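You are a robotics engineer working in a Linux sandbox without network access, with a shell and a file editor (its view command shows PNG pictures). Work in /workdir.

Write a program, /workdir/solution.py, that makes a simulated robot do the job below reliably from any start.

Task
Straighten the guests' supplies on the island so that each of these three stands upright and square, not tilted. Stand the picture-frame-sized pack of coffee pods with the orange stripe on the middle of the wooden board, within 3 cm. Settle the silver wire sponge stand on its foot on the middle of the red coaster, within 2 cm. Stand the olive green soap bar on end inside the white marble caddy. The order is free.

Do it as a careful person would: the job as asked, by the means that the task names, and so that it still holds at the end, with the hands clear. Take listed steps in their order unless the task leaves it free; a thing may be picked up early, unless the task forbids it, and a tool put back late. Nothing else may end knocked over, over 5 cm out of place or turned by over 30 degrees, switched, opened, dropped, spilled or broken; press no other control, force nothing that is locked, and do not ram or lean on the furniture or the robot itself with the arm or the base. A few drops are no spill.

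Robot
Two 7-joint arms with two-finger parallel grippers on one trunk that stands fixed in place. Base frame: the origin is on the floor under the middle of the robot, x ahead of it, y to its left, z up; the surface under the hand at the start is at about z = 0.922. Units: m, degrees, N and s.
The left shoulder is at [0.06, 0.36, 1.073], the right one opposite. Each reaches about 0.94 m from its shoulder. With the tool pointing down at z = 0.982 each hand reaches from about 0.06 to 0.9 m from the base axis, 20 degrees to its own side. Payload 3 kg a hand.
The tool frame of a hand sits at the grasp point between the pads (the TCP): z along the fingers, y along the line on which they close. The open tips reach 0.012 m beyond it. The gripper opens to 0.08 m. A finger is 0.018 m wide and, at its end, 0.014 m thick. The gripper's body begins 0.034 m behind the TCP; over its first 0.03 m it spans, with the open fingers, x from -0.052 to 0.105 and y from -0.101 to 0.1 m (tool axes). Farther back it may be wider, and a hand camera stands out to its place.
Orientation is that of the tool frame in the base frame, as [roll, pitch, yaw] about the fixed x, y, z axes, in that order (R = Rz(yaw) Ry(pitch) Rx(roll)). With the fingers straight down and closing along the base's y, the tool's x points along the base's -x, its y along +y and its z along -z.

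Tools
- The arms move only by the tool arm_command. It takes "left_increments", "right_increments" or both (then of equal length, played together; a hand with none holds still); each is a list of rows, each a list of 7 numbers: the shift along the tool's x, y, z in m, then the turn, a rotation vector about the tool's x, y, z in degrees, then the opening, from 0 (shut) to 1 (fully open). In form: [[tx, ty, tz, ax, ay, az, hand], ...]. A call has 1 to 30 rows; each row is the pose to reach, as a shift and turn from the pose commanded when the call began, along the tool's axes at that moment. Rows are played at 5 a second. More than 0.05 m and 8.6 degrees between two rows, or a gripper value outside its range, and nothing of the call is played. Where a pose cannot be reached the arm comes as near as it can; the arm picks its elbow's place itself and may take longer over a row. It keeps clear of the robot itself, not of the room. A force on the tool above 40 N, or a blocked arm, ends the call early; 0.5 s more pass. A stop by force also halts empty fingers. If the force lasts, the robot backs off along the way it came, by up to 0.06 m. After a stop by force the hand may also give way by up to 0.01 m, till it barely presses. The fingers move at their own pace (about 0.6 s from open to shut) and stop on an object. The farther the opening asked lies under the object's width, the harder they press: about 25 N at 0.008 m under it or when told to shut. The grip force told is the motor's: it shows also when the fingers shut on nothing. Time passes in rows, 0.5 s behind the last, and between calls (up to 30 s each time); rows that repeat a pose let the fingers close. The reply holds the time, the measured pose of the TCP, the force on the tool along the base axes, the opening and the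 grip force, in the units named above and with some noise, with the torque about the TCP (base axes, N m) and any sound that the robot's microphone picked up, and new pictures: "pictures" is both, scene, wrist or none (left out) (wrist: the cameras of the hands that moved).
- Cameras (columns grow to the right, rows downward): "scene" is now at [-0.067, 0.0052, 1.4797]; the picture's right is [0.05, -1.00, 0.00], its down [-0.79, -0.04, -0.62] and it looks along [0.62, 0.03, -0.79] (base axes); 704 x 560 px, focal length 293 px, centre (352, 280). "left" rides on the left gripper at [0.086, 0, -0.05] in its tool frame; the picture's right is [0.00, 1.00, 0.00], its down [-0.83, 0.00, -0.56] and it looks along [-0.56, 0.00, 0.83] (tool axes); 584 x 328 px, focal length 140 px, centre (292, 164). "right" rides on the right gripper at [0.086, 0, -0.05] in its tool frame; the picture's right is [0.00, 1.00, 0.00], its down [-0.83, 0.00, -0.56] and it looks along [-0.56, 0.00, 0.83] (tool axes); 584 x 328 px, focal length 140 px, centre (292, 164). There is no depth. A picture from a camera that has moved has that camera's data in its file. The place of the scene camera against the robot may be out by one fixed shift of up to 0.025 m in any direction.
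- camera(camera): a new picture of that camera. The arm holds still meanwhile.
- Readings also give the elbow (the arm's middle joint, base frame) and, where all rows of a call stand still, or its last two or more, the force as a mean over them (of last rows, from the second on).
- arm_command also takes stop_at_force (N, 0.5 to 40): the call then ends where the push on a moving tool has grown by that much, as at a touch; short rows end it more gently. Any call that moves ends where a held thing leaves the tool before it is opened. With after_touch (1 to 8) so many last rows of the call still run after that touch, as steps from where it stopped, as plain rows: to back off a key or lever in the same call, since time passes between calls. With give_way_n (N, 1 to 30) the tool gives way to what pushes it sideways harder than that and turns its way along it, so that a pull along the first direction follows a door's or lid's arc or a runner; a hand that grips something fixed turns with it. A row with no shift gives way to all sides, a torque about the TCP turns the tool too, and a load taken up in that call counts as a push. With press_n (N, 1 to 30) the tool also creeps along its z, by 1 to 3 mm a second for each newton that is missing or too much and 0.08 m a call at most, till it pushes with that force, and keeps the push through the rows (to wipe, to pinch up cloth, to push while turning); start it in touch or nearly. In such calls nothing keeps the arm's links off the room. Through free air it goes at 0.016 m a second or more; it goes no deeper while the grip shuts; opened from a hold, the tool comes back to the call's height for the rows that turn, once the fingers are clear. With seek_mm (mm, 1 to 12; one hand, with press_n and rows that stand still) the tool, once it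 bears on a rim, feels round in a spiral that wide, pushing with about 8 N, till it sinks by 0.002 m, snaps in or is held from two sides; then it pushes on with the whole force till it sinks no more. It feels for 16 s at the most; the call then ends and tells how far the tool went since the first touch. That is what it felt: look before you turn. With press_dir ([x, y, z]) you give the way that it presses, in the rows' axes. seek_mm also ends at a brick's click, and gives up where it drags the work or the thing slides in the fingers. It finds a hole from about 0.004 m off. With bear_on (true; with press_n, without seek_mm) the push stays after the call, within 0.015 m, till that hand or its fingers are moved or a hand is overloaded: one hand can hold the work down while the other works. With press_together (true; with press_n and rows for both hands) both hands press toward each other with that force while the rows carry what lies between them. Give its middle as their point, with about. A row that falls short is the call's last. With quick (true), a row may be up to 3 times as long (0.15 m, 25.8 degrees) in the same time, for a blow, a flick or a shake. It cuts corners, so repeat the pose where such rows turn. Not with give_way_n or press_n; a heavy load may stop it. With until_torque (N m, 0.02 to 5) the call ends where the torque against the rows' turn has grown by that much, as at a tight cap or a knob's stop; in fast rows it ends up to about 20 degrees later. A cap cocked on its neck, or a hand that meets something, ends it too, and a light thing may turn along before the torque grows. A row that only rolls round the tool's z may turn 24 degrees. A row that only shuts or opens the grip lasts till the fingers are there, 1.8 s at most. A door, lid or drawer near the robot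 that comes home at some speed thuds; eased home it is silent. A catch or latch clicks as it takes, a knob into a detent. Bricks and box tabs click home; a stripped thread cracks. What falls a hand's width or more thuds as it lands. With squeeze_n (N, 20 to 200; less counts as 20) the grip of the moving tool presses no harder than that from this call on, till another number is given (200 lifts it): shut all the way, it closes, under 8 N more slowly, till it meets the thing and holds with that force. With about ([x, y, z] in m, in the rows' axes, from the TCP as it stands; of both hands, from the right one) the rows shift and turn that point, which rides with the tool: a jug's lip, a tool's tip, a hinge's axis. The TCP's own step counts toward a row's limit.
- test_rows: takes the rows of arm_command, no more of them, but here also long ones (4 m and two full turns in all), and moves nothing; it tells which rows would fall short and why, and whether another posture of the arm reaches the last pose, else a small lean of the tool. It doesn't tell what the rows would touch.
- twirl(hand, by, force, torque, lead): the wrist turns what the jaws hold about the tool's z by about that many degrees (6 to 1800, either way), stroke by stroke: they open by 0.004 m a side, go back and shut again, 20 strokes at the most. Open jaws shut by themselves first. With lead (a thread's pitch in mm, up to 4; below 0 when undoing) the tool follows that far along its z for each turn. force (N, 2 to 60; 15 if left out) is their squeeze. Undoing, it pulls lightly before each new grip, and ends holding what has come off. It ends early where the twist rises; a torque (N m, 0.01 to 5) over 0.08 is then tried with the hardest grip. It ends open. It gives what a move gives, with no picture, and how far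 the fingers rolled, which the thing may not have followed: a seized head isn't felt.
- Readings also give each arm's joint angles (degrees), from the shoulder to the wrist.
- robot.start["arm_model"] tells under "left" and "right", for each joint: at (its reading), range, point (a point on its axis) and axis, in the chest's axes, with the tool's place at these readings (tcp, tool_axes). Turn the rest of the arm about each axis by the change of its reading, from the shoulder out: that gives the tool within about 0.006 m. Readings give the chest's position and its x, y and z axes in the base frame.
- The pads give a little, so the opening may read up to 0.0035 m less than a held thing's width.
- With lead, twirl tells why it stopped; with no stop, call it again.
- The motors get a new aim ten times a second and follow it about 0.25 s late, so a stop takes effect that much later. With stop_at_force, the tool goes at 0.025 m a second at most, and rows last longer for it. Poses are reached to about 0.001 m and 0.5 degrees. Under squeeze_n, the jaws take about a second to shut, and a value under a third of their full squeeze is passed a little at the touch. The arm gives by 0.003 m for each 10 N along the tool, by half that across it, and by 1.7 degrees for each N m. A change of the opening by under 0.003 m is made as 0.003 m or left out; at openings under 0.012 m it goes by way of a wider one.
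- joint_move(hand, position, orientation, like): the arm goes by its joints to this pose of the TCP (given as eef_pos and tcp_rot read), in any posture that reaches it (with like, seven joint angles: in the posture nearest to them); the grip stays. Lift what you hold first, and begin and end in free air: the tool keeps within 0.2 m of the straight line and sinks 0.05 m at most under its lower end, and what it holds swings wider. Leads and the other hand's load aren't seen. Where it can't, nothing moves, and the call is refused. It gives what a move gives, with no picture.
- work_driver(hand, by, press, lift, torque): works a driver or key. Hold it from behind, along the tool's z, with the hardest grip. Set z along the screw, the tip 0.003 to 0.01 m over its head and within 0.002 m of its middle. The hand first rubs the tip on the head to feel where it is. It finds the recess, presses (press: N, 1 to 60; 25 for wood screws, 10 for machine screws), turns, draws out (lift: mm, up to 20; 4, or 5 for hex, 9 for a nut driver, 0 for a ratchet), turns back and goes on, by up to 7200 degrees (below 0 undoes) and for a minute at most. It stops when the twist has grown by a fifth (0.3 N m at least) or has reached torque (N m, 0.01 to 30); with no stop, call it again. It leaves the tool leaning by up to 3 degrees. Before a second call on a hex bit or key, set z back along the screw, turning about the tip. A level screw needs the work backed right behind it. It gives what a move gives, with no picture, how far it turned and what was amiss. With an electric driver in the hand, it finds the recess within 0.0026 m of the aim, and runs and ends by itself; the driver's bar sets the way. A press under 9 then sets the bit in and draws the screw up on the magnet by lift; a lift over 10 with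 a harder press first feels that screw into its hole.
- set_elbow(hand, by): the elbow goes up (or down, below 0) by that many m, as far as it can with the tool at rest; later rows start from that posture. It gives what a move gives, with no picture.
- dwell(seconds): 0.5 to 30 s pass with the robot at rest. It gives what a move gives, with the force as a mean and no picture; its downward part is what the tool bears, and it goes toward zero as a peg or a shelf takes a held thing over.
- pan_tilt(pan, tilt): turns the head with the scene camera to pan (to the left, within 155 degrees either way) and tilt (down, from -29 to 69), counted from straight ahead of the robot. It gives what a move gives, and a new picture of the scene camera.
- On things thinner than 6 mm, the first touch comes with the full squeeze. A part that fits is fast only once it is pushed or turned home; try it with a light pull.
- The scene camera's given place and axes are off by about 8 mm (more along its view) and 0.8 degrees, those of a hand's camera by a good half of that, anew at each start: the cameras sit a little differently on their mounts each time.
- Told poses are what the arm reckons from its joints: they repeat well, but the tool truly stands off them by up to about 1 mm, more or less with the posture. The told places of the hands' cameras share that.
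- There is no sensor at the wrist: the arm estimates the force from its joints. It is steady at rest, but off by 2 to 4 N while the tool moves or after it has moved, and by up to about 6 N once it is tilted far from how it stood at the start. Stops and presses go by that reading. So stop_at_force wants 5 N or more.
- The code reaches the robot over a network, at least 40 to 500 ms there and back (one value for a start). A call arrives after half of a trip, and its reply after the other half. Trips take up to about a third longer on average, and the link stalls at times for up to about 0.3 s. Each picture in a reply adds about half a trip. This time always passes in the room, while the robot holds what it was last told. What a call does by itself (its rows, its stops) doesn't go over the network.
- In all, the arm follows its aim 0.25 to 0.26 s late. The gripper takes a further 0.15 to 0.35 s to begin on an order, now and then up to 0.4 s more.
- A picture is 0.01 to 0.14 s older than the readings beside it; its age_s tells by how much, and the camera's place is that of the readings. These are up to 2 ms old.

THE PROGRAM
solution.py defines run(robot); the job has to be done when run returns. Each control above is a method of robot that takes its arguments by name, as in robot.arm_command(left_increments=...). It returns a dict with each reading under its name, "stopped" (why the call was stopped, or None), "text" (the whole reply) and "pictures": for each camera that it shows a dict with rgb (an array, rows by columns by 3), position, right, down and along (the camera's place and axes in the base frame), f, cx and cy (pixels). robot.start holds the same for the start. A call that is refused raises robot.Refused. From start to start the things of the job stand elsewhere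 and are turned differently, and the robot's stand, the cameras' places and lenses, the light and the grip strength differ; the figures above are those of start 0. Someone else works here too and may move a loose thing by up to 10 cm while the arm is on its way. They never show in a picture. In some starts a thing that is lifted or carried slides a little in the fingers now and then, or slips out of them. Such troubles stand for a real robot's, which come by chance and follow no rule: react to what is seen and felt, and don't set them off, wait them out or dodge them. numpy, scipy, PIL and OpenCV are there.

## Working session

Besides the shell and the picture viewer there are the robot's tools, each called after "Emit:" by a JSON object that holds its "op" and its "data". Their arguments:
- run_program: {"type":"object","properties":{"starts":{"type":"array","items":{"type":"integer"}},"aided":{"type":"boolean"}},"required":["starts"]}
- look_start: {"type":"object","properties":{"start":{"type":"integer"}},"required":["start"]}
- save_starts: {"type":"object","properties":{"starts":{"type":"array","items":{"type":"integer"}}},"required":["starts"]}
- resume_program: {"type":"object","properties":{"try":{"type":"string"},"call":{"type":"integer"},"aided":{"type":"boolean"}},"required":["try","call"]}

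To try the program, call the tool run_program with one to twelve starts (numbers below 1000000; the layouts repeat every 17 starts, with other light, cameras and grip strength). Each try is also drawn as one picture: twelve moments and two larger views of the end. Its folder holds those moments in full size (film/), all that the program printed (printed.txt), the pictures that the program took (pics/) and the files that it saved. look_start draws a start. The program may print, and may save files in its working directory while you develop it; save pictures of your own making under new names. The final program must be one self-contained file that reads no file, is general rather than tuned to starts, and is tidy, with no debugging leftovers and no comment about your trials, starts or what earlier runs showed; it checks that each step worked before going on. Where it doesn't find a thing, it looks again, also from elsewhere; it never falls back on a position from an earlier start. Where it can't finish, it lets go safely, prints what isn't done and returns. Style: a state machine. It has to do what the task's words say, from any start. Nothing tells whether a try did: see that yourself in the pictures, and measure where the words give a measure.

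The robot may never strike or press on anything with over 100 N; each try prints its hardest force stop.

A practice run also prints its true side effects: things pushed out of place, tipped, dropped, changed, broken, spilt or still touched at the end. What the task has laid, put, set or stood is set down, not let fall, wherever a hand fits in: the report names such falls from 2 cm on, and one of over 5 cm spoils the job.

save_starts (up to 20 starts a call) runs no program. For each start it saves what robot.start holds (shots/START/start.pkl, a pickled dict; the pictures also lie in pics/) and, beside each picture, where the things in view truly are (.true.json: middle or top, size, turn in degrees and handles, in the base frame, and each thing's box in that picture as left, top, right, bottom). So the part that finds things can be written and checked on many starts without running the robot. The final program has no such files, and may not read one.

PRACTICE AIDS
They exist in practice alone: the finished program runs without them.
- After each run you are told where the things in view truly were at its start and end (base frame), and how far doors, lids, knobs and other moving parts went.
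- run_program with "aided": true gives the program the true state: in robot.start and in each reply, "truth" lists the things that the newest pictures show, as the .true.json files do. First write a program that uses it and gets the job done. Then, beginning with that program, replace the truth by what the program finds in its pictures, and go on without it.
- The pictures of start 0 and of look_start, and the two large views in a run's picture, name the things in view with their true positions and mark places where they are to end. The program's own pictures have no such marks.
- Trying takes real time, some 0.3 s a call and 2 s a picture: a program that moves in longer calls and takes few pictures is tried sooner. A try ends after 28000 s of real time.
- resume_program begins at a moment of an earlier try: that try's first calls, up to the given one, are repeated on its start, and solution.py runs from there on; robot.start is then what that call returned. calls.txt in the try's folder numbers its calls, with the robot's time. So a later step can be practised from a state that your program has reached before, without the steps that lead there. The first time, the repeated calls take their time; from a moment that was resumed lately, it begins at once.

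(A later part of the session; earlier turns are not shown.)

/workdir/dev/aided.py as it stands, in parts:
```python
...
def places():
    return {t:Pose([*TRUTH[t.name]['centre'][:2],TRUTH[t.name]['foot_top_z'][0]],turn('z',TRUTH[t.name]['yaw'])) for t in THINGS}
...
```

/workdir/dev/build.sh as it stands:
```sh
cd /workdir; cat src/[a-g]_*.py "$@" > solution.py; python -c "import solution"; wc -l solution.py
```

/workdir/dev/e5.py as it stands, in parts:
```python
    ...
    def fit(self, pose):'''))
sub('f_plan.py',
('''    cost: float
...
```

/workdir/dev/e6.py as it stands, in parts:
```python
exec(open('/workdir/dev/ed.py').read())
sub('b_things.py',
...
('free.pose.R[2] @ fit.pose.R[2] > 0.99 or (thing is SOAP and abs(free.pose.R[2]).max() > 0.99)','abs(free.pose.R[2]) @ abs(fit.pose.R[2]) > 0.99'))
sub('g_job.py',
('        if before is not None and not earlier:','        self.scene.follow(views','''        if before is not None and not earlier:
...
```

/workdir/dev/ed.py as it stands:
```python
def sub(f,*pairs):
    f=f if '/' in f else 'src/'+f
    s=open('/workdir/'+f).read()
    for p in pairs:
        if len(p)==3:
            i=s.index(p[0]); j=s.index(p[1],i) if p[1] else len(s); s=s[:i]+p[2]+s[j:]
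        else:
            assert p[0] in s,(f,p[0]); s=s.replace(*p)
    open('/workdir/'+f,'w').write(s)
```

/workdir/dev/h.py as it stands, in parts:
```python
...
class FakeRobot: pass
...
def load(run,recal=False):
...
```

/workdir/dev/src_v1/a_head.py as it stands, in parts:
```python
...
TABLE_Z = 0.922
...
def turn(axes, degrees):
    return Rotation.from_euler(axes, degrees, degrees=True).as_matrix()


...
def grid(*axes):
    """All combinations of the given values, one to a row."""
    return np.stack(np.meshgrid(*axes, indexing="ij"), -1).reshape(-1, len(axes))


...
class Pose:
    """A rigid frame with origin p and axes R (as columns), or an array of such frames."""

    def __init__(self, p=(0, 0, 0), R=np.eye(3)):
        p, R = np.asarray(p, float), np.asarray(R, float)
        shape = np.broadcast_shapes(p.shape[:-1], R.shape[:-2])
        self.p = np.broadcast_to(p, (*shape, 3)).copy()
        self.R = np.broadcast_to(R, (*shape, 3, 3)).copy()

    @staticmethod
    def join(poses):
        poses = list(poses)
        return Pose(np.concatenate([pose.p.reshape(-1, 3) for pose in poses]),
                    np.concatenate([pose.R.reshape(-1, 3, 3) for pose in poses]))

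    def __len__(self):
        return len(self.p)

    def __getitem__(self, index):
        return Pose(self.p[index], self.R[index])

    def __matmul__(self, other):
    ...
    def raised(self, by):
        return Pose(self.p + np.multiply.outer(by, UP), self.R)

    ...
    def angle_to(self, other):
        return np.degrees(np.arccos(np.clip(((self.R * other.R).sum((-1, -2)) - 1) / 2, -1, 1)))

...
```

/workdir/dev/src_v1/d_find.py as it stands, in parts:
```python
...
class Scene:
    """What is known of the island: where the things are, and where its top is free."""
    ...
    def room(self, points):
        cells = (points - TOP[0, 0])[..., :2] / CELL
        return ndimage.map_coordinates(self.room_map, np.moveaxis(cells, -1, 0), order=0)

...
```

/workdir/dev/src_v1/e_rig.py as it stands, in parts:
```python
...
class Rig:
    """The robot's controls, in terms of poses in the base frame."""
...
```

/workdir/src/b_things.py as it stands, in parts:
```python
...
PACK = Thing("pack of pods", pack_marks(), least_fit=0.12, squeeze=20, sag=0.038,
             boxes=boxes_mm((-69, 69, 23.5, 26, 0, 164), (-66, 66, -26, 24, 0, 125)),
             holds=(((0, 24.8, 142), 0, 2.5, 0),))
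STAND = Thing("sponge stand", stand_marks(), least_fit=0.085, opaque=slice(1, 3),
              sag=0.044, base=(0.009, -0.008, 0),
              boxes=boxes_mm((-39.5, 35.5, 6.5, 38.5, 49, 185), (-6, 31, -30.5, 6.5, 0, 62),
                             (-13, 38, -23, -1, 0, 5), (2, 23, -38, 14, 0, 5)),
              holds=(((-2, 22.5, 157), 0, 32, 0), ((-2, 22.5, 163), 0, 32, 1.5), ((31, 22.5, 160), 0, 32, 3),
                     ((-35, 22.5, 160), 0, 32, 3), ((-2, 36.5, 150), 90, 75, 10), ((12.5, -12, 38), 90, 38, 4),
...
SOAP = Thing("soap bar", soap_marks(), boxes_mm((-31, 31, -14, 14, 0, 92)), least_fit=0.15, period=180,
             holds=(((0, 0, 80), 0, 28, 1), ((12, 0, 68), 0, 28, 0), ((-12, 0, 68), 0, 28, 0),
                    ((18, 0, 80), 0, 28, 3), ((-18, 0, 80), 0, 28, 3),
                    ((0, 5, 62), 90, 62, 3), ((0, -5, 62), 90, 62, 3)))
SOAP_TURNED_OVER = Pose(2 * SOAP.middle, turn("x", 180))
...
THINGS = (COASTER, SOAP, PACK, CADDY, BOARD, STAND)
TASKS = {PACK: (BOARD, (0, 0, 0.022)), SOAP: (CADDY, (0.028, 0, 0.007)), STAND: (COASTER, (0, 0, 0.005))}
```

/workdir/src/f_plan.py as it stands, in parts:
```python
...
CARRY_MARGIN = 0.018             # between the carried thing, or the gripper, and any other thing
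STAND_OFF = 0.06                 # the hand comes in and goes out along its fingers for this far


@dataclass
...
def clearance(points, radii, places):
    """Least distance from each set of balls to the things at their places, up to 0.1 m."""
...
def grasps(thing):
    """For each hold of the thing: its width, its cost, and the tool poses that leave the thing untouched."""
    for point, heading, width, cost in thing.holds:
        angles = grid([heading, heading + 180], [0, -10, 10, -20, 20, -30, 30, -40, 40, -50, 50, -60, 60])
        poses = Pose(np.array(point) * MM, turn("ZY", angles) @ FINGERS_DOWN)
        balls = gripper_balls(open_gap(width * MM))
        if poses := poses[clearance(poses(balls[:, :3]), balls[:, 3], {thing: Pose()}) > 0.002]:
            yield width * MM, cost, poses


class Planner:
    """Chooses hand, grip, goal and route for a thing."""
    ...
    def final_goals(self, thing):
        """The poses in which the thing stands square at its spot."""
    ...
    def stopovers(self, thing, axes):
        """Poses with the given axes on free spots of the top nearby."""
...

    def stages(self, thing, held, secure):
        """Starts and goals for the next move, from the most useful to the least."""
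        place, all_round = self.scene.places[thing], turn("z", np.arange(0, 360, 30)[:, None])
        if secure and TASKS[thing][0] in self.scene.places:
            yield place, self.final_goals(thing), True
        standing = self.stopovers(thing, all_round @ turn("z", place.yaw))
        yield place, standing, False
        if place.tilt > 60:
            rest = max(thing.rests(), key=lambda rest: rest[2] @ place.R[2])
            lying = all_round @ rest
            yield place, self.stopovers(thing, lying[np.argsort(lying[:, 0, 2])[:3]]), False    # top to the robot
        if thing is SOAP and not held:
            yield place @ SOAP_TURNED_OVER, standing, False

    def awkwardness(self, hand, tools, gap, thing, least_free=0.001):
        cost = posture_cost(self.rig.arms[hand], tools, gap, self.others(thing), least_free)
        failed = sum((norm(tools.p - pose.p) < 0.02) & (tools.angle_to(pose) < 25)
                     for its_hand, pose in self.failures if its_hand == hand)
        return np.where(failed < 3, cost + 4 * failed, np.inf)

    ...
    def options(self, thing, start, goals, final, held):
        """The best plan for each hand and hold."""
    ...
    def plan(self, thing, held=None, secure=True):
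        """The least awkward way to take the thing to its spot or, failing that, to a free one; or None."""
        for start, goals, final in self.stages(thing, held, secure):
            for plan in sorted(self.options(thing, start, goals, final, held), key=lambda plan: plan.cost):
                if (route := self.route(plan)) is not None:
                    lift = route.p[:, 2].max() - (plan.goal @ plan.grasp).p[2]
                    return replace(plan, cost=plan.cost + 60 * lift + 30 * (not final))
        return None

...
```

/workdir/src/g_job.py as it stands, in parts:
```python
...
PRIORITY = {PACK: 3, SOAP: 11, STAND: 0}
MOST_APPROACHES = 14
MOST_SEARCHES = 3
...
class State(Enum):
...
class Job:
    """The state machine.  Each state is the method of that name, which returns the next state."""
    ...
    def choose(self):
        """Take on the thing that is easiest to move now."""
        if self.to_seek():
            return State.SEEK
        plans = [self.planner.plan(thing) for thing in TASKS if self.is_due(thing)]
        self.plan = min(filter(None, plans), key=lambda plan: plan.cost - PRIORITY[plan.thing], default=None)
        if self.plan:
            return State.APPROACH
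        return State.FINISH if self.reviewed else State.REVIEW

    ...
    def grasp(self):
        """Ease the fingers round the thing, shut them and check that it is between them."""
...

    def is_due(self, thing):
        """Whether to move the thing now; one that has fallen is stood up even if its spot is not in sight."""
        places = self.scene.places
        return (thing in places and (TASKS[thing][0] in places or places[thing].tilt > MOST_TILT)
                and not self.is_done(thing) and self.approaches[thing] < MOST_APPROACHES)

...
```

```bash
cd /workdir && cp solution.py dev/final_v2.py && rm -rf dev/src_v2 && cp -r src dev/src_v2 && cat dev/pat.py dev/drops.py dev/calls.py; python dev/pat.py '01[67]_*'; cat runs/01[67]_*/printed.txt; python dev/drops.py '017_start2053'
```

```text
import sys,glob,re
for d in sorted(glob.glob('runs/'+sys.argv[1])):
    s=''.join(l.split()[3][0] for l in open(d+'/calls.txt'))
    seeks=[m.start()+1 for m in re.finditer(r'(?<=a)cca+cca+ccc',s)][1:-1]
    print(d[5:],len(s),'searches at calls',seeks, re.sub('a+',lambda m:str(len(m[0])),s).replace('ccc','L').replace('cc','h') if len(s)>125 else '')
import sys,glob,re,cv2,numpy as np
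rows=[]
for d in sorted(glob.glob('runs/'+sys.argv[1])):
    s=''.join(l.split()[3][0] for l in open(d+'/calls.txt'))
    pics=[p for p in sorted(glob.glob(d+'/pics/*.png')) if '/000_' not in p]; calls=[i for i,c in enumerate(s) if c in 'pc']; at=dict(zip(calls,pics))
    for m in list(re.finditer(r'(?<=a)cca+cca+ccc',s))[1:-1]:
        before=max(i for i in calls if i<m.start()); ims=[]
        if m.end()-1 not in at: print(d,'no picture',len(pics),len(calls)); continue
        for k in (before,m.end()-1):
            im=cv2.imread(at[k])[90:390,150:550].copy(); cv2.putText(im,f'{d[14:]} call {k+1}',(3,14),0,.5,(0,255,255),1); ims.append(im)
        rows.append(np.vstack(ims))
cv2.imwrite('dev/a.png',np.hstack(rows))
import glob,cv2,numpy as np,sys
d='runs/'+sys.argv[1]
s=''.join(l.split()[3][0] for l in open(d+'/calls.txt'))
pics=[p for p in sorted(glob.glob(d+'/pics/*.png')) if '/000_' not in p]; at=dict(zip([i+1 for i,c in enumerate(s) if c in 'pc'],pics))
cam,lo,hi=sys.argv[2],int(sys.argv[3]),int(sys.argv[4]); ims=[]
for k,p in at.items():
    if lo<=k<=hi and cam in p:
        im=cv2.imread(p); im=im[100:400,100:550].copy() if cam=='scene' else im[:300,92:492].copy(); cv2.putText(im,f'call {k}',(3,14),0,.5,(0,255,255),1); ims.append(im)
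ims+=[0*ims[0]]*(-len(ims)%4)
cv2.imwrite('dev/a.png',np.vstack([np.hstack(ims[i:i+4]) for i in range(0,len(ims),4)]))
016_start2040 117 searches at calls [] 
016_start2041 115 searches at calls [] 
016_start2042 137 searches at calls [90] pL1h1h1L2L1L1L3L6L3j1L1L1L3L2L5L3L1L2h1h1L2L1L1L3L6L2h1h1L
016_start2043 150 searches at calls [67] pL1h1h1L2L1L1L3L6L3j1L1L1L8h1h3L2L1L1L3L2L5L2j1L1L1L2L6L3h1h1L
016_start2044 116 searches at calls [] 
016_start2045 148 searches at calls [69] pL3h1h1L2L1L1L3L6L3j1L1L1L8h1h1L2L1L1L2L2L5L2j1L1L1L2L6L2h1h1L
016_start2046 149 searches at calls [85, 102] pL1h1h1L2L1L1L3L6L3L1L1L3L2L5L3j1L1h1h1L2j1L1h1h1L2L1L1L2L6L3h1h1L
016_start2047 148 searches at calls [36] pL1h1h1L2L1L1L8h1h1L2j1L1L1L2L6L3j1L1L1L3L2L5L3L1L1L3L6L2h1h1L
016_start2048 117 searches at calls [] 
017_start2049 124 searches at calls [77] 
017_start2050 116 searches at calls [] 
017_start2051 117 searches at calls [] 
017_start2052 117 searches at calls [] 
017_start2053 205 searches at calls [35, 96] pL1h1h1L2L1L1L7h1h1L2L1L1L3L6L3j1L1L1L8h1h1L2L1L1L3L6L3L1L1L3L6L3L1L1L2L2L5L3h1h1L
017_start2054 198 searches at calls [37, 123, 152] pL2h1h1L2L1L1L8h1h1L2L1L1L3L6L3L1L1L2L5L4L1L1L7h1h1L2L1L1L7h1h1L2L1L1L2L6L2h1h1L
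017_start2055 115 searches at calls [] 
017_start2056 130 searches at calls [83] pL1h1h1L2L1L1L2L3L5L3L1L1L3L6L3L1h1h1L2L1L1L3L6L2h1h1L
```

View /workdir/runs/017_start2053/film.png

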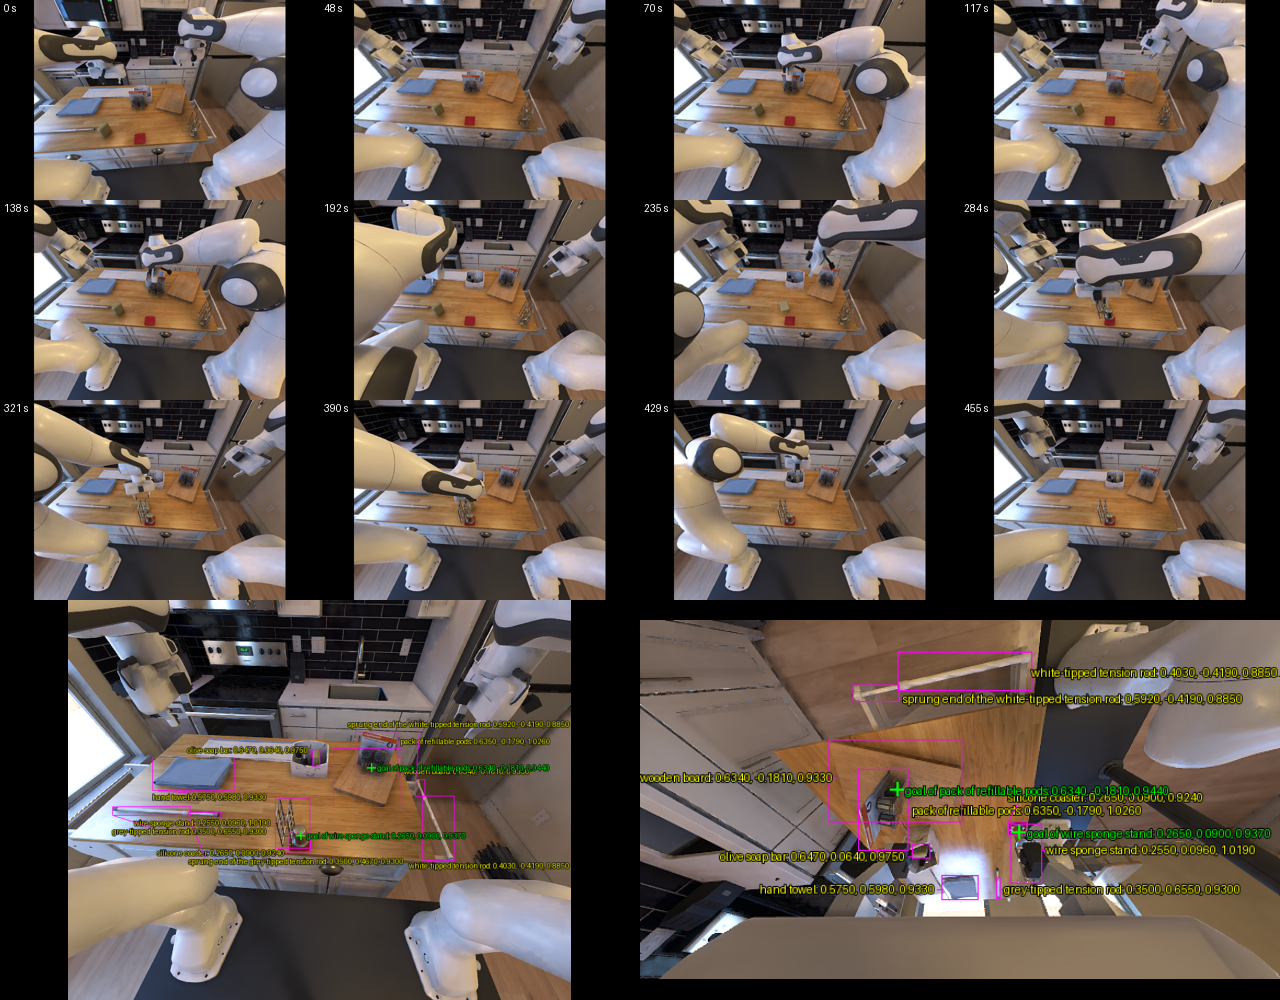

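```bash
cd /workdir && sed -n '84,104p' runs/017_start2053/calls.txt | tr '\n' ';'; cat > solution.py <<'E'
def run(robot):
    seen={}
    for c in ("scene","left","right"):
        r=robot.camera(camera=c)
        for t in r.get("truth",[]): seen[t["name"]]=t
    print(seen.get("olive soap bar"), robot.start["left_eef_pos"], robot.start["left_tcp_rot"], robot.start["left_opening"])
E
```

```text
84 204.7 s arm_command;85 206.4 s camera;86 207.0 s camera;87 207.6 s camera;88 211.6 s arm_command;89 217.0 s arm_command;90 218.5 s arm_command;91 221.2 s arm_command;92 223.3 s arm_command;93 225.6 s arm_command;94 227.5 s arm_command;95 231.0 s arm_command;96 231.4 s camera;97 232.1 s camera;98 234.8 s arm_command;99 235.2 s camera;100 235.8 s camera;101 238.5 s arm_command;102 238.9 s camera;103 239.6 s camera;104 240.2 s camera;
```

Emit:
{"op": "resume_program", "data": {"try": "017_start2053", "call": 202, "aided": true}}

```text
start 2053: the program ran to its end; ended at 455 s after 3 calls; force stops 0; side effects: soap bar tipped; picture: runs/018_start2053/film.png
truly, at the start (base frame, m): pack of refillable pods middle [0.537, 0.114, 1.004], turned -90.0 degrees; serving board top [0.634, -0.181, 0.944], turned 157.0 degrees; wire sponge stand middle [0.265, -0.252, 1.014], turned -11.0 degrees; silicone coaster middle [0.265, 0.09, 0.924], turned -86.0 degrees; olive soap bar middle [0.311, 0.305, 0.968], turned 150.0 degrees; marble caddy well top [0.647, 0.091, 0.929], turned -90.0 degrees; bottle stopper middle [0.661, 0.143, 0.983], turned -96.0 degrees; bottle stopper middle [0.63, 0.112, 0.975], turned -96.0 degrees; marble caddy middle [0.647, 0.091, 0.985], turned -90.0 degrees; wooden board middle [0.634, -0.181, 0.933], turned 157.0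 degrees; sprung end of the grey-tipped tension rod middle [0.35, 0.467, 0.93], slid to -0.0 (shut 0.0, open 0.05); hand towel middle [0.789, 0.399, 0.928], its own corners [[0.701, 0.117, 0.925], [0.704, 0.117, 0.931], [0.707, 0.674, 0.931], [0.705, 0.676, 0.925]], 53% lying open; sprung end of the white-tipped tension rod middle [0.592, -0.419, 0.885], slid to -0.0 (shut 0.0, open 0.05); hand towel middle [0.575, 0.598, 0.933], its own corners [[0.487, 0.46, 0.925], [0.494, 0.457, 0.93], [0.501, 0.459, 0.936], [0.488, 0.475, 0.941]], 26% lying open
truly, at the end (base frame, m): pack of refillable pods middle [0.635, -0.179, 1.026], turned -113.0 degrees; serving board top [0.634, -0.181, 0.944], turned 157.0 degrees; wire sponge stand middle [0.255, 0.096, 1.019], turned 4.0 degrees; silicone coaster middle [0.265, 0.09, 0.924], turned -86.0 degrees; olive soap bar middle [0.647, 0.064, 0.975], turned -179.0 degrees; sprung end of the grey-tipped tension rod middle [0.35, 0.467, 0.93], slid to -0.0 (shut 0.0, open 0.05); white-tipped tension rod middle [0.403, -0.419, 0.885], turned 0.0 degrees; hand towel middle [0.575, 0.598, 0.933], its own corners [[0.487, 0.46, 0.925], [0.494, 0.457, 0.93], [0.501, 0.459, 0.936], [0.488, 0.475, 0.941]], 26% lying open; wooden board middle [0.634, -0.181, 0.933], turned 157.0 degrees; grey-tipped tension rod middle [0.35, 0.655, 0.93], turned -90.0 degrees; sprung end of the white-tipped tension rod middle [0.592, -0.419, 0.885], slid to -0.0 (shut 0.0, open 0.05)
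truly, parts that move: sprung end of the grey-tipped tension rod slides from 0 (shut) to 50 (open) mm: -0 at the start, -0 to -0 on the way, -0 at the end; sprung end of the white-tipped tension rod slides from 0 (shut) to 50 (open) mm: -0 at the start, -0 to -0 on the way, -0 at the end; left island drawer slides from 0 (shut) to 300 (open) mm: 0 at the start, 0 to 0 on the way, 0 at the end; right island drawer slides from 0 (shut) to 300 (open) mm: 0 at the start, 0 to 0 on the way, 0 at the end
{'name': 'olive soap bar', 'centre': [0.647, 0.064, 0.975], 'size': [0.062, 0.028, 0.092], 'yaw': -179.0, 'tilt': 180, 'foot_top_z': [0.929, 1.021]} [0.42, 0.3993, 1.2703] [-179.9, 4.9, 100.0] 0.08
```

```bash
cd /workdir && sh dev/build.sh dev/trace.py
```

```text
1556 solution.py
```

Emit:
{"op": "run_program", "data": {"starts": [2053], "aided": true}}

```text
start 2053: the program ran to its end; ended at 414 s after 179 calls; force stops 0; side effects: none; picture: runs/019_start2053/film.png
truly, at the start (base frame, m): pack of refillable pods middle [0.537, 0.114, 1.004], turned -90.0 degrees; serving board top [0.634, -0.181, 0.944], turned 157.0 degrees; wire sponge stand middle [0.265, -0.252, 1.014], turned -11.0 degrees; silicone coaster middle [0.265, 0.09, 0.924], turned -86.0 degrees; olive soap bar middle [0.311, 0.305, 0.968], turned 150.0 degrees; marble caddy well top [0.647, 0.091, 0.929], turned -90.0 degrees; bottle stopper middle [0.661, 0.143, 0.983], turned -96.0 degrees; bottle stopper middle [0.63, 0.112, 0.975], turned -96.0 degrees; marble caddy middle [0.647, 0.091, 0.985], turned -90.0 degrees; wooden board middle [0.634, -0.181, 0.933], turned 157.0 degrees; sprung end of the grey-tipped tension rod middle [0.35, 0.467, 0.93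], slid to -0.0 (shut 0.0, open 0.05); hand towel middle [0.789, 0.399, 0.928], its own corners [[0.701, 0.117, 0.925], [0.704, 0.117, 0.931], [0.707, 0.674, 0.931], [0.705, 0.676, 0.925]], 53% lying open; sprung end of the white-tipped tension rod middle [0.592, -0.419, 0.885], slid to -0.0 (shut 0.0, open 0.05); hand towel middle [0.575, 0.598, 0.933], its own corners [[0.487, 0.46, 0.925], [0.494, 0.457, 0.93], [0.501, 0.459, 0.936], [0.488, 0.475, 0.941]], 26% lying open
truly, at the end (base frame, m): pack of refillable pods middle [0.635, -0.178, 1.026], turned -113.0 degrees; serving board top [0.634, -0.181, 0.944], turned 157.0 degrees; wire sponge stand middle [0.255, 0.096, 1.019], turned 4.0 degrees; silicone coaster middle [0.265, 0.09, 0.924], turned -86.0 degrees; olive soap bar middle [0.644, 0.065, 0.975], turned -179.0 degrees; sprung end of the grey-tipped tension rod middle [0.35, 0.467, 0.93], slid to -0.0 (shut 0.0, open 0.05); white-tipped tension rod middle [0.403, -0.419, 0.885], turned 0.0 degrees; hand towel middle [0.575, 0.598, 0.933], its own corners [[0.487, 0.46, 0.925], [0.494, 0.457, 0.93], [0.501, 0.459, 0.936], [0.488, 0.475, 0.941]], 26% lying open; wooden board middle [0.634, -0.181, 0.933], turned 157.0 degrees; grey-tipped tension rod middle [0.35, 0.655, 0.93], turned -90.0 degrees; sprung end of the white-tipped tension rod middle [0.592, -0.419, 0.885], slid to -0.0 (shut 0.0, open 0.05)
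truly, parts that move: sprung end of the grey-tipped tension rod slides from 0 (shut) to 50 (open) mm: -0 at the start, -0 to -0 on the way, -0 at the end; sprung end of the white-tipped tension rod slides from 0 (shut) to 50 (open) mm: -0 at the start, -0 to -0 on the way, -0 at the end; left island drawer slides from 0 (shut) to 300 (open) mm: 0 at the start, 0 to 0 on the way, 0 at the end; right island drawer slides from 0 (shut) to 300 (open) mm: 0 at the start, 0 to 0 on the way, 0 at the end
 pa so!car?so0 so sp!car?sp0 sp
```

```bash
cd /workdir && python dev/calls.py 017_start2053 scene 80 185; cat dev/h.py | head -60; ls runs/017_start2053/pics | sed -n '1,8p'; cat runs/017_start2053/pics/$(ls runs/017_start2053/pics | grep json | sed -n 20p)
```

```text
import pickle,glob,os,sys,time
for f in sorted(glob.glob('/workdir/src/[a-f]_*.py')): exec(compile(open(f).read(),f,'exec'))
np.set_printoptions(suppress=True,linewidth=200)
class FakeRobot: pass
def tpose(t): return Pose([*t['centre'][:2],t['foot_top_z'][0]],turn('z',t['yaw']))
def load(run,recal=False):
    D=pickle.load(open(f'/workdir/runs/{run}/log.pkl','rb')); r=FakeRobot(); r.start=D['start']; rig=Rig(r); V=[]
    for l in D['log']:
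        rig.reading=l['reading']; v=View(l['camera'],l['pic'],rig); v.tag=l['tag']; v.group=l['group']; v.reading=l['reading']
        v.raw={t:l['truth'][t.name] for t in THINGS if t.name in l.get('truth',{})}
        v.truth={t:tpose(x) for t,x in v.raw.items() if x['tilt']<3}; V.append(v)
    f=f'/workdir/runs/{run}/mounts.pkl'
    if 'mounts' in D and not recal: rig.mounts.update({k:Pose(*m) for k,m in D['mounts'].items()})
    elif os.path.exists(f) and not recal: rig.mounts.update({k:Pose(*m) for k,m in pickle.load(open(f,'rb')).items()})
    else:
        t=time.time(); calibrate([v for v in V if v.tag=='survey'],rig.mounts); pickle.dump({k:(m.p,m.R) for k,m in rig.mounts.items()},open(f,'wb'))
        print(run,round(time.time()-t,1),[np.r_[m.p*1e3,Rotation.from_matrix(m.R).as_rotvec(degrees=True)].round(1).tolist() for m in rig.mounts.values()])
    return V,rig
RUNS=sorted(os.path.basename(d) for d in glob.glob('/workdir/runs/005_*'))
def visible(t,pose,v):
    e=np.r_[pose.inverse()(v.pose.p),1]; m=t.marks; a,b=m[:,6:10]@e>0,m[:,10:14]@e>0
    return np.where(a&b,m[:,16],np.where(a^b,m[:,15],0))
def crop(v,t,pose,size=300,others=(),draw=True):
    w=visible(t,pose,v); m=t.marks[(w!=0)&(t.marks[:,14]<0)]
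    px,d=v.project(pose(t.corners)); lo,hi=px.min(0),px.max(0); c=(lo+hi)/2; s=size/min(max((hi-lo).max()*1.25,30),400)
    A=np.array([[s,0,size/2-s*c[0]],[0,s,size/2-s*c[1]]],float); im=cv2.warpAffine(v.rgb,A,(size,size),flags=cv2.INTER_CUBIC)
    for P,col in [(pose,(0,255,0)),*[(o,(255,0,255)) for o in others]][:9*draw]:
        m=t.marks[(visible(t,P,v)!=0)&(t.marks[:,14]<0)]
        a=v.project(P(m[:,:3]-.002*m[:,3:6]))[0]*s+A[:,2]; b=v.project(P(m[:,:3]+.002*m[:,3:6]))[0]*s+A[:,2]
        for p,q in zip(a,b):
            if abs(np.r_[p,q]).max()<3000: cv2.line(im,tuple(np.rint(p).astype(int).tolist()),tuple(np.rint(q).astype(int).tolist()),col,1)
    return im
def sheet(ims,cols,f='/workdir/dev/a.png'):
    ims=list(ims); ims+=[np.zeros_like(ims[0])]*(-len(ims)%cols)
    cv2.imwrite(f,np.vstack([np.hstack(ims[i:i+cols]) for i in range(0,len(ims),cols)])[...,::-1])
000_left.json
000_left.png
000_right.json
000_right.png
000_scene.json
000_scene.png
001_scene.json
001_scene.png
{"position": [-0.0617, 0.007, 1.4865], "right": [0.0683, -0.9977, 0.0], "down": [-0.7412, -0.0507, -0.6694], "along": [0.6678, 0.0457, -0.7429], "f": 263.3, "cx": 352.0, "cy": 280.0, "age_s": 0.025}
```

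View /workdir/dev/a.png

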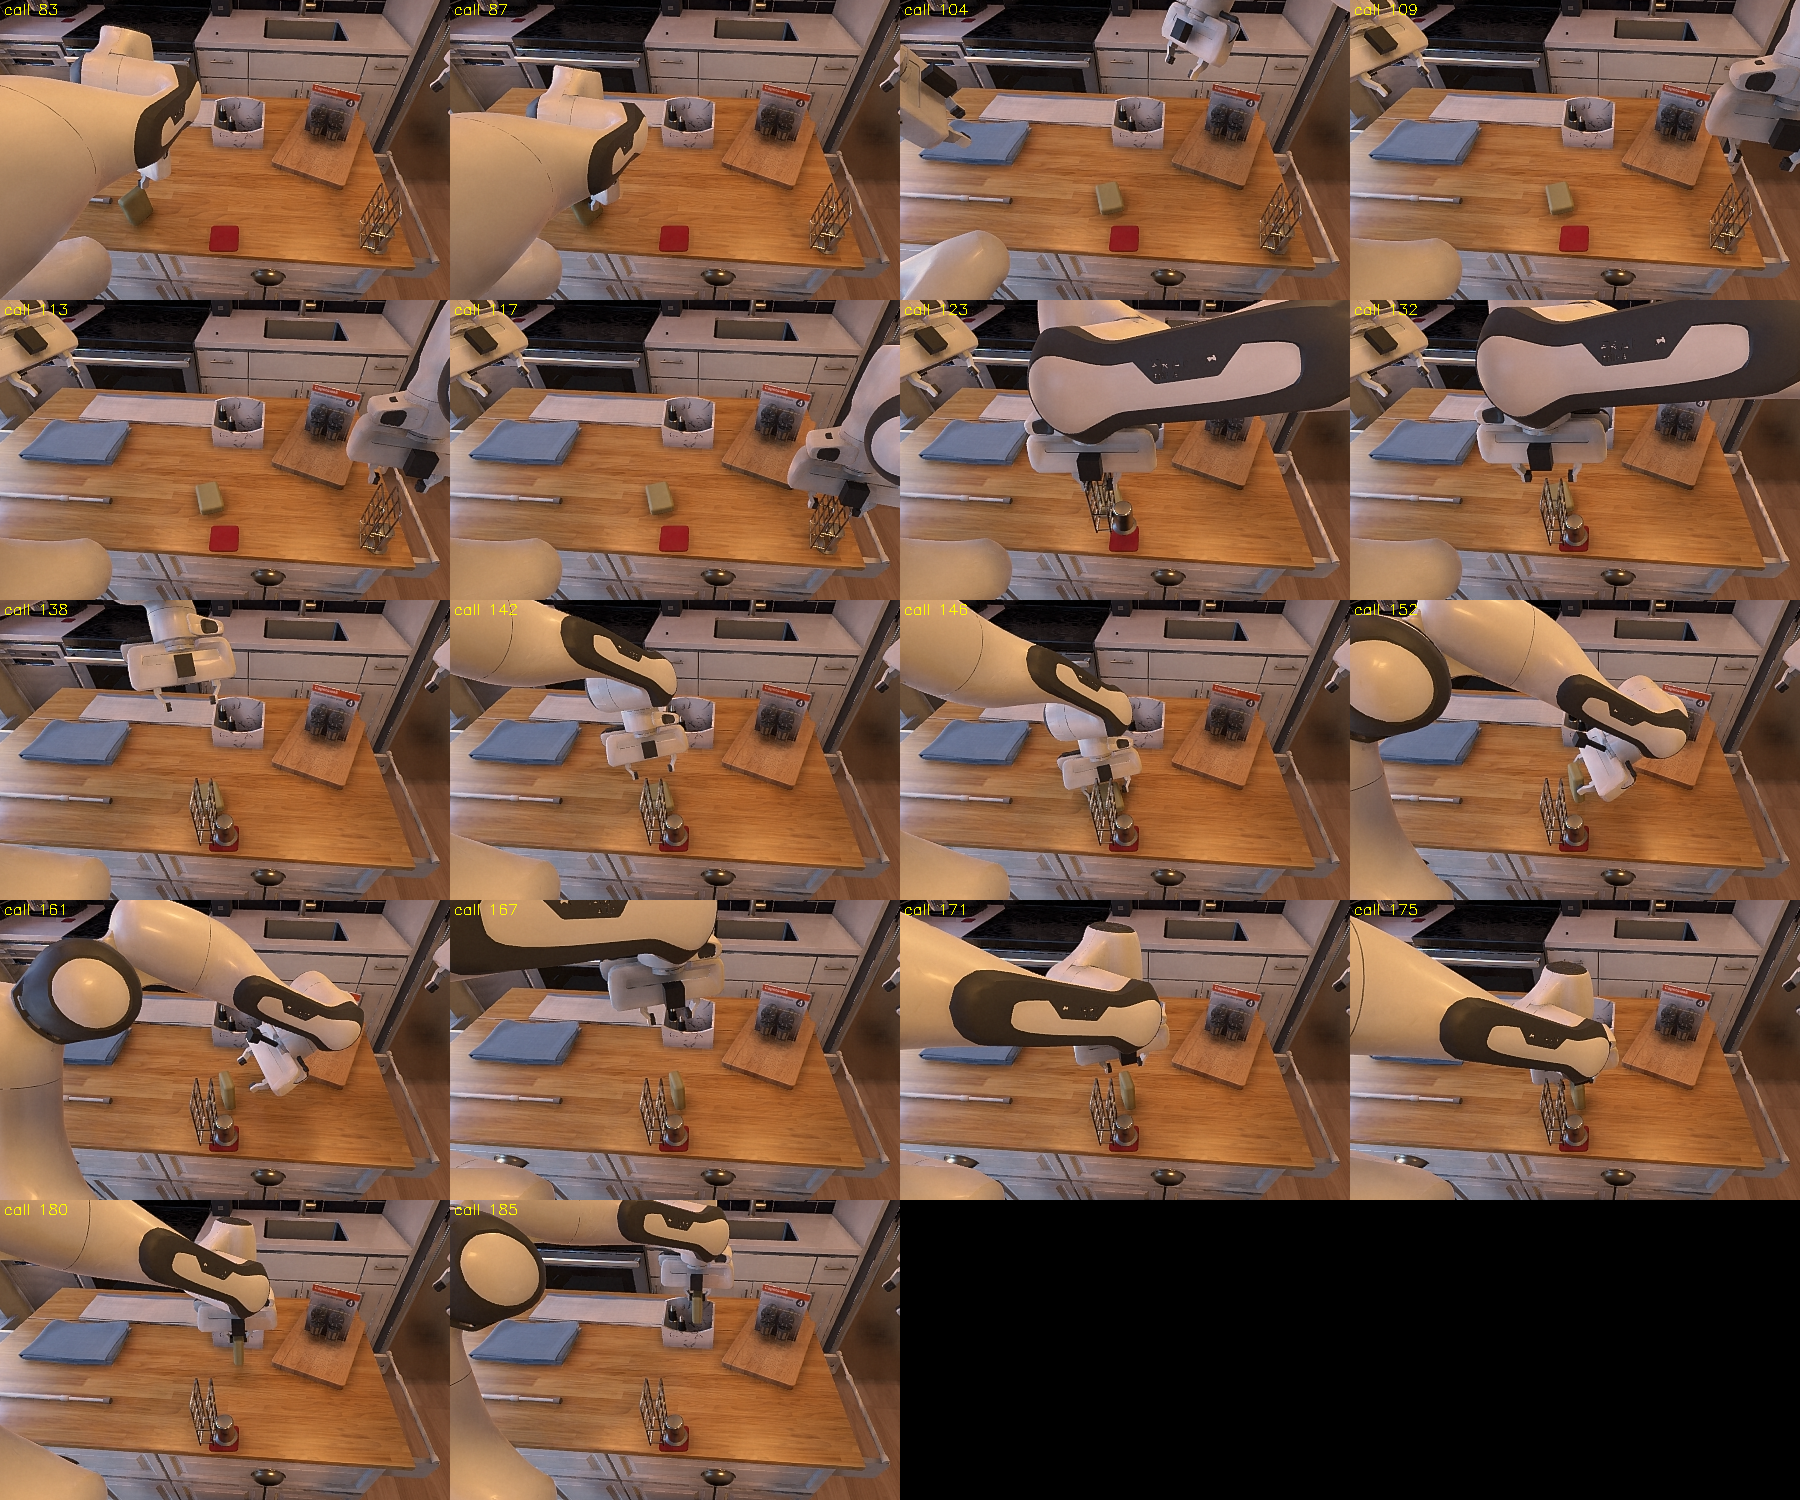

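```bash
cd /workdir && cat > solution.py <<'E'
def run(robot):
    print(robot.start["left_eef_pos"], robot.start["left_tcp_rot"], robot.start["left_opening"], robot.start["stopped"])
    for k in range(2):
        seen={}
        for c in ("scene","left","right"):
            r=robot.camera(camera=c)
            for t in r.get("truth",[]): seen[t["name"]]=t
        print(seen.get("olive soap bar"))
E
```

```text
(no output)
```

Emit:
{"op": "resume_program", "data": {"try": "017_start2053", "call": 89, "aided": true}}

```text
start 2053: the program ran to its end; ended at 221 s after 6 calls; force stops 0; side effects: soap bar tipped; picture: runs/020_start2053/film.png
truly, at the start (base frame, m): pack of refillable pods middle [0.537, 0.114, 1.004], turned -90.0 degrees; serving board top [0.634, -0.181, 0.944], turned 157.0 degrees; wire sponge stand middle [0.265, -0.252, 1.014], turned -11.0 degrees; silicone coaster middle [0.265, 0.09, 0.924], turned -86.0 degrees; olive soap bar middle [0.311, 0.305, 0.968], turned 150.0 degrees; marble caddy well top [0.647, 0.091, 0.929], turned -90.0 degrees; bottle stopper middle [0.661, 0.143, 0.983], turned -96.0 degrees; bottle stopper middle [0.63, 0.112, 0.975], turned -96.0 degrees; marble caddy middle [0.647, 0.091, 0.985], turned -90.0 degrees; wooden board middle [0.634, -0.181, 0.933], turned 157.0 degrees; sprung end of the grey-tipped tension rod middle [0.35, 0.467, 0.93], slid to -0.0 (shut 0.0, open 0.05); hand towel middle [0.789, 0.399, 0.928], its own corners [[0.701, 0.117, 0.925], [0.704, 0.117, 0.931], [0.707, 0.674, 0.931], [0.705, 0.676, 0.925]], 53% lying open; sprung end of the white-tipped tension rod middle [0.592, -0.419, 0.885], slid to -0.0 (shut 0.0, open 0.05); hand towel middle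 [0.575, 0.598, 0.933], its own corners [[0.487, 0.46, 0.925], [0.494, 0.457, 0.93], [0.501, 0.459, 0.936], [0.488, 0.475, 0.941]], 26% lying open
truly, at the end (base frame, m): pack of refillable pods middle [0.635, -0.179, 1.026], turned -113.0 degrees; serving board top [0.634, -0.181, 0.944], turned 157.0 degrees; wire sponge stand middle [0.265, -0.252, 1.014], turned -11.0 degrees; silicone coaster middle [0.265, 0.09, 0.924], turned -86.0 degrees; olive soap bar middle [0.375, 0.143, 0.936], turned 111.0 degrees; marble caddy well top [0.647, 0.091, 0.929], turned -90.0 degrees; bottle stopper middle [0.63, 0.112, 0.975], turned -96.0 degrees; bottle stopper middle [0.661, 0.143, 0.983], turned -96.0 degrees; marble caddy middle [0.647, 0.091, 0.985], turned -90.0 degrees; sprung end of the grey-tipped tension rod middle [0.35, 0.467, 0.93], slid to -0.0 (shut 0.0, open 0.05); right island drawer middle [0.381, -0.021, 0.784], slid to 0.0 (shut 0.0, open 0.3); white-tipped tension rod middle [0.403, -0.419, 0.885], turned 0.0 degrees; sprung end of the white-tipped tension rod middle [0.592, -0.419, 0.885], slid to -0.0 (shut 0.0, open 0.05); wooden board middle [0.634, -0.181, 0.933], turned 157.0 degrees; hand towel middle [0.789, 0.399, 0.928], its own corners [[0.701, 0.117, 0.925], [0.704, 0.117, 0.931], [0.707, 0.674, 0.931], [0.705, 0.676, 0.925]], 53% lying open; left island drawer middle [0.381, 0.538, 0.784], slid to 0.0 (shut 0.0, open 0.3)
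truly, parts that move: sprung end of the grey-tipped tension rod slides from 0 (shut) to 50 (open) mm: -0 at the start, -0 to -0 on the way, -0 at the end; sprung end of the white-tipped tension rod slides from 0 (shut) to 50 (open) mm: -0 at the start, -0 to -0 on the way, -0 at the end; left island drawer slides from 0 (shut) to 300 (open) mm: 0 at the start, 0 to 0 on the way, 0 at the end; right island drawer slides from 0 (shut) to 300 (open) mm: 0 at the start, 0 to 0 on the way, 0 at the end
[0.4272, 0.1763, 1.0383] [-176.4, -7.4, 101.0] 0.018 stopped in row 24 (left hand): the held thing left the tool; the commanded pose is now the measured one
{'name': 'olive soap bar', 'centre': [0.375, 0.143, 0.936], 'size': [0.062, 0.028, 0.092], 'yaw': 111.0, 'tilt': 90, 'foot_top_z': [0.922, 0.95]}
{'name': 'olive soap bar', 'centre': [0.375, 0.143, 0.936], 'size': [0.062, 0.028, 0.092], 'yaw': 111.0, 'tilt': 90, 'foot_top_z': [0.922, 0.95]}
```

```bash
cd /workdir && cp dev/final_v2.py solution.py
```

```text
(no output)
```

```bash
cd /workdir && cat > dev/t30.py <<'E'
exec(open('/workdir/dev/h.py').read())
def setup(run):
    D=pickle.load(open(f'/workdir/runs/{run}/log.pkl','rb')); r=FakeRobot(); r.start=D['start']; rig=Rig(r)
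    sc=Scene(); sc.room_map=D['room']; sc.lost={}
    first=next(l for l in D['log'] if len(l['places'])==6)['places']; last=D['log'][-1]['places']
    return rig,sc,{t:Pose(*first[t.name]) for t in THINGS},{t:Pose(*last[t.name]) for t in THINGS}
def desc(p,sc): return None if p is None else '%s w%.0f lean%.0f cost%.1f final%d goal tilt%.0f over%d'%(p.hand,p.width*1e3,180-p.grasp.tilt,p.cost,p.final,p.goal.tilt,p.start.angle_to(sc.places[p.thing])>90)
if __name__=='__main__':
    rig,sc,A,B=setup('019_start2053'); pl=Planner(rig,sc)
    R=turn('z',111)@turn('x',-90); soap=Pose(np.array([.375,.143,.936])-R@SOAP.middle,R); print(soap.p)
    for st in (A,B):
        sc.places={**B,STAND:st[STAND],SOAP:soap}; t=time.time(); print(desc(pl.plan(SOAP),sc),time.time()-t)
E
python dev/t30.py
```

```text
[0.4179447  0.15948493 0.936     ]
right w62 lean50 cost38.4 final0 goal tilt0 over0 1.458036184310913
left w62 lean60 cost38.4 final0 goal tilt0 over1 1.5703232288360596
```

```bash
cd /workdir && ls runs/*/log.pkl | tr '\n' ' ' | sed 's#runs/##g; s#/log.pkl##g' | cut -c1-1500; cat > dev/t31.py <<'E'
import sys
src=open('/workdir/dev/t30.py').read().split("if __name__")[0]
if sys.argv[1]=='old':
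    exec(open('/workdir/dev/h.py').read().replace('/workdir/src/','/workdir/dev/src_v2/')); exec(open('/workdir/dev/src_v2/g_job.py').read()); exec(src.split('\n',1)[1])
else: exec(src); exec(open('/workdir/src/g_job.py').read())
T={'so':SOAP,'sp':STAND,'pa':PACK}[sys.argv[2]]; N=int(sys.argv[3])
runs={}
for f in sorted(glob.glob('/workdir/runs/0[01]*/log.pkl')):
    d=f.split('/')[-2]
    if int(d[:3])>=7 and d[:3]!='015': runs[int(d.split('start')[1])%17]=d
tot=Counter()
for lay,run in sorted(runs.items()):
    rig,sc,A,B=setup(run); rng=np.random.default_rng(lay)
    def job(places,placed):
        j=Job.__new__(Job); j.rig,j.scene=rig,sc; sc.places=dict(places); j.planner=Planner(rig,sc); j.placed=set(placed); j.approaches,j.searches=Counter(),Counter(); j.reviewed=True; return j
    j=job(A,())
    while j.choose() is State.APPROACH and not (j.plan.thing is T and j.plan.final):
        sc.places[j.plan.thing]=j.plan.goal
        if j.plan.final: j.placed.add(j.plan.thing)
    base,placed=dict(sc.places),set(j.placed); ends=np.array([j.plan.start.p,sc.places[TASKS[T][0]].p]); out=[]
    for n in range(N):
        while True:
            rests=[r for r in T.rests() if abs(r[2,2])<.7 and (T is not PACK or abs(r[2,0])>.9)]
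            R=turn('z',rng.uniform(0,360))@rests[rng.integers(len(rests))]
            m=ends[0]+rng.uniform()*(ends[1]-ends[0])+rng.normal(0,.05,3); P=Pose(m-R@T.middle,R); P=P.raised(TABLE_Z-P(T.corners)[:,2].min())
            if clearance(P(T.skin),0,{k:v for k,v in base.items() if k is not T})>.001 and sc.room(P(T.corners)).min()>0: break
        j=job({**base,T:P},placed); s=''
        while j.choose() is State.APPROACH and len(s)<9:
            p=j.plan; j.approaches[p.thing]+=1
            s+='o' if p.thing is not T else 'X' if p.start.angle_to(sc.places[T])>90 else 'F' if p.final else 'l' if p.goal.tilt>30 else 'u'
            sc.places[p.thing]=p.goal
            if p.final: j.placed.add(p.thing)
        ok=len(j.placed)==3; out.append(s+'!'*(not ok)); tot['fail' if not ok else 'over' if 'X' in s else 'ok']+=1
    print(lay,*out,end=' | ',flush=True)
print(tot)
E
python - <<'E'
exec(open('/workdir/dev/ed.py').read())
sub('f_plan.py',
("""        angles = grid([heading, heading + 180], [0, -10, 10, -20, 20, -30, 30, -40, 40, -50, 50, -60, 60])
""","""        angles = grid([heading, heading + 180], LEANS)
"""),
("""along its fingers for this far
""","""along its fingers for this far
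LEANS = (0, -10, 10, -20, 20, -30, 30, -40, 40, -50, 50, -60, 60, -90, 90)     # of the hand against the thing
"""),
("    def stages(","    def awkwardness(",'''    def stages(self, thing, held, secure):
        """Starts and goals for the next move, from the most useful to the least, and the cost of each detour."""
        place, all_round = self.scene.places[thing], turn("z", np.arange(0, 360, 30)[:, None])
        if secure and TASKS[thing][0] in self.scene.places:
            yield place, self.final_goals(thing), 0
        standing = self.stopovers(thing, all_round @ turn("z", place.yaw))
        yield place, standing, 30
        if place.tilt > FALLEN_TILT:
            rest = max(thing.rests(), key=lambda rest: rest[2] @ place.R[2])
            lying = all_round @ rest
            yield place, self.stopovers(thing, lying[np.argsort(lying[:, 0, 2])[:3]]), 30       # top to the robot
        if thing is SOAP and not held:
            yield place @ SOAP_TURNED_OVER, standing, 100

'''),
("""        for start, goals, final in self.stages(thing, held, secure):
            for plan in sorted(self.options(thing, start, goals, final, held), key=lambda plan: plan.cost):
""","""        for start, goals, detour in self.stages(thing, held, secure):
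            for plan in sorted(self.options(thing, start, goals, not detour, held), key=lambda plan: plan.cost):
"""),
("60 * lift + 30 * (not final))","60 * lift + detour)"),
("STAND_OFF = 0.06 ","FALLEN_TILT = 60\nSTAND_OFF = 0.06 "))
sub('g_job.py',
('''        """Take on the thing that is easiest to move now."""''','''        """Take on a thing that has fallen, before others are put in its way, or else the easiest."""'''),
("key=lambda plan: plan.cost - PRIORITY[plan.thing], default=None)","key=self.rank, default=None)"),
("    def is_due(self, thing):",'''    @staticmethod
    def rank(plan):
        return plan.cost - PRIORITY[plan.thing] - PRIORITY_OF_FALLEN * (plan.start.tilt > FALLEN_TILT)

    def is_due(self, thing):'''),
("MOST_APPROACHES = 14","PRIORITY_OF_FALLEN = 45\nMOST_APPROACHES = 14"))
E
(OMP_NUM_THREADS=1 timeout 560 python dev/t31.py old so 4 > dev/o0.txt 2>&1 &  OMP_NUM_THREADS=1 timeout 560 python dev/t31.py new so 4 > dev/o1.txt 2>&1; wait); cat dev/o0.txt; echo; cat dev/o1.txt
```

```text
007_start20 007_start35 007_start36 007_start39 007_start40 007_start41 007_start43 007_start8 008_start51 008_start52 008_start54 008_start56 008_start57 008_start58 009_start55 009_start59 009_start60 009_start61 009_start62 009_start63 009_start64 009_start65 009_start66 009_start67 010_start64 010_start68 010_start69 010_start70 010_start71 010_start73 010_start74 010_start75 010_start76 010_start77 010_start78 010_start79 013_start80 013_start81 013_start82 013_start83 013_start84 013_start85 014_start1002 014_start1007 014_start1012 014_start1014 015_start1007 019_start2053 
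0 ouF o! o! oF | 1 oXF oXF ouF oXF | 2 Fo o! o! oluF | 3 oXF ouF o! ouF | 4 oouF oFo oouF oFo | 5 Fo oF oF ouF | 6 ouF oXF ouF oF | 7 ouF Fo Fo oF | 8 oF oF Fo oF | 
0 uFo uFo uFo Fo | 1 Fo lFo uFo lFo | 2 Fo uFo uFo lllllllll! | 3 luFo uFo luFo uFo | 4 uoFo Foo lllllllll! Foo | 5 Fo Fo Fo uFo | 
```

```bash
cd /workdir && python - <<'E'
s=open('/workdir/dev/t31.py').read()
s=s.replace("for lay,run in sorted(runs.items()):\n","ONLY=eval(sys.argv[4]) if len(sys.argv)>4 else None\nfor lay,run in sorted(runs.items()):\n    if ONLY and lay not in ONLY: continue\n")
s=s.replace("        j=job({**base,T:P},placed); s=''\n","        if isinstance(ONLY,dict) and ONLY[lay]!=n: continue\n        j=job({**base,T:P},placed); s=''\n        if isinstance(ONLY,dict): print({k.name:(v.p[:2].round(2).tolist(),round(float(v.yaw))) for k,v in sc.places.items()})\n")
s=s.replace("            sc.places[p.thing]=p.goal\n            if p.final","            if isinstance(ONLY,dict): print(desc(p,sc),p.start(T.middle).round(2),p.start.R[:,2].round(2),p.goal(T.middle).round(2),p.goal.R[:,2].round(2))\n            sc.places[p.thing]=p.goal\n            if p.final").replace("len(s)<9","len(s)<6 and 'lll' not in s")
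open('/workdir/dev/t31.py','w').write(s)
E
(OMP_NUM_THREADS=1 timeout 560 python dev/t31.py new so 4 '{2:3}' > dev/o0.txt 2>&1 &  OMP_NUM_THREADS=1 timeout 560 python dev/t31.py new so 4 '{4:2}' > dev/o1.txt 2>&1; wait); cat dev/o0.txt; echo; cat dev/o1.txt
```

```text
{'coaster': ([0.37, 0.06], 55), 'soap bar': ([0.34, 0.15], -114), 'pack of pods': ([0.43, -0.21], -90), 'caddy': ([0.6, 0.04], -90), 'wooden board': ([0.43, -0.21], 90), 'sponge stand': ([0.23, -0.19], -132)}
right w62 lean90 cost35.2 final0 goal tilt90 over0 [0.3  0.17 0.94] [-0.91  0.41  0.  ] [0.35 0.22 0.94] [-0.87  0.5   0.  ]
right w62 lean90 cost34.8 final0 goal tilt90 over0 [0.35 0.22 0.94] [-0.87  0.5   0.  ] [0.35 0.22 0.94] [-0.87  0.5   0.  ]
right w62 lean90 cost34.8 final0 goal tilt90 over0 [0.35 0.22 0.94] [-0.87  0.5   0.  ] [0.35 0.22 0.94] [-0.87  0.5   0.  ]
2 lll! | Counter({'fail': 1})

{'coaster': ([0.34, 0.27], 104), 'soap bar': ([0.41, 0.05], -26), 'pack of pods': ([0.26, 0.12], -90), 'caddy': ([0.65, 0.04], -90), 'wooden board': ([0.54, -0.26], 88), 'sponge stand': ([0.31, -0.18], -49)}
left w62 lean90 cost38.3 final0 goal tilt90 over0 [0.39 0.01 0.94] [-0.43 -0.9   0.  ] [0.49 0.01 0.94] [-0.87 -0.5   0.  ]
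left w62 lean90 cost34.8 final0 goal tilt90 over0 [0.49 0.01 0.94] [-0.87 -0.5   0.  ] [0.49 0.01 0.94] [-0.87 -0.5   0.  ]
left w62 lean90 cost34.8 final0 goal tilt90 over0 [0.49 0.01 0.94] [-0.87 -0.5   0.  ] [0.49 0.01 0.94] [-0.87 -0.5   0.  ]
4 lll! | Counter({'fail': 1})
```

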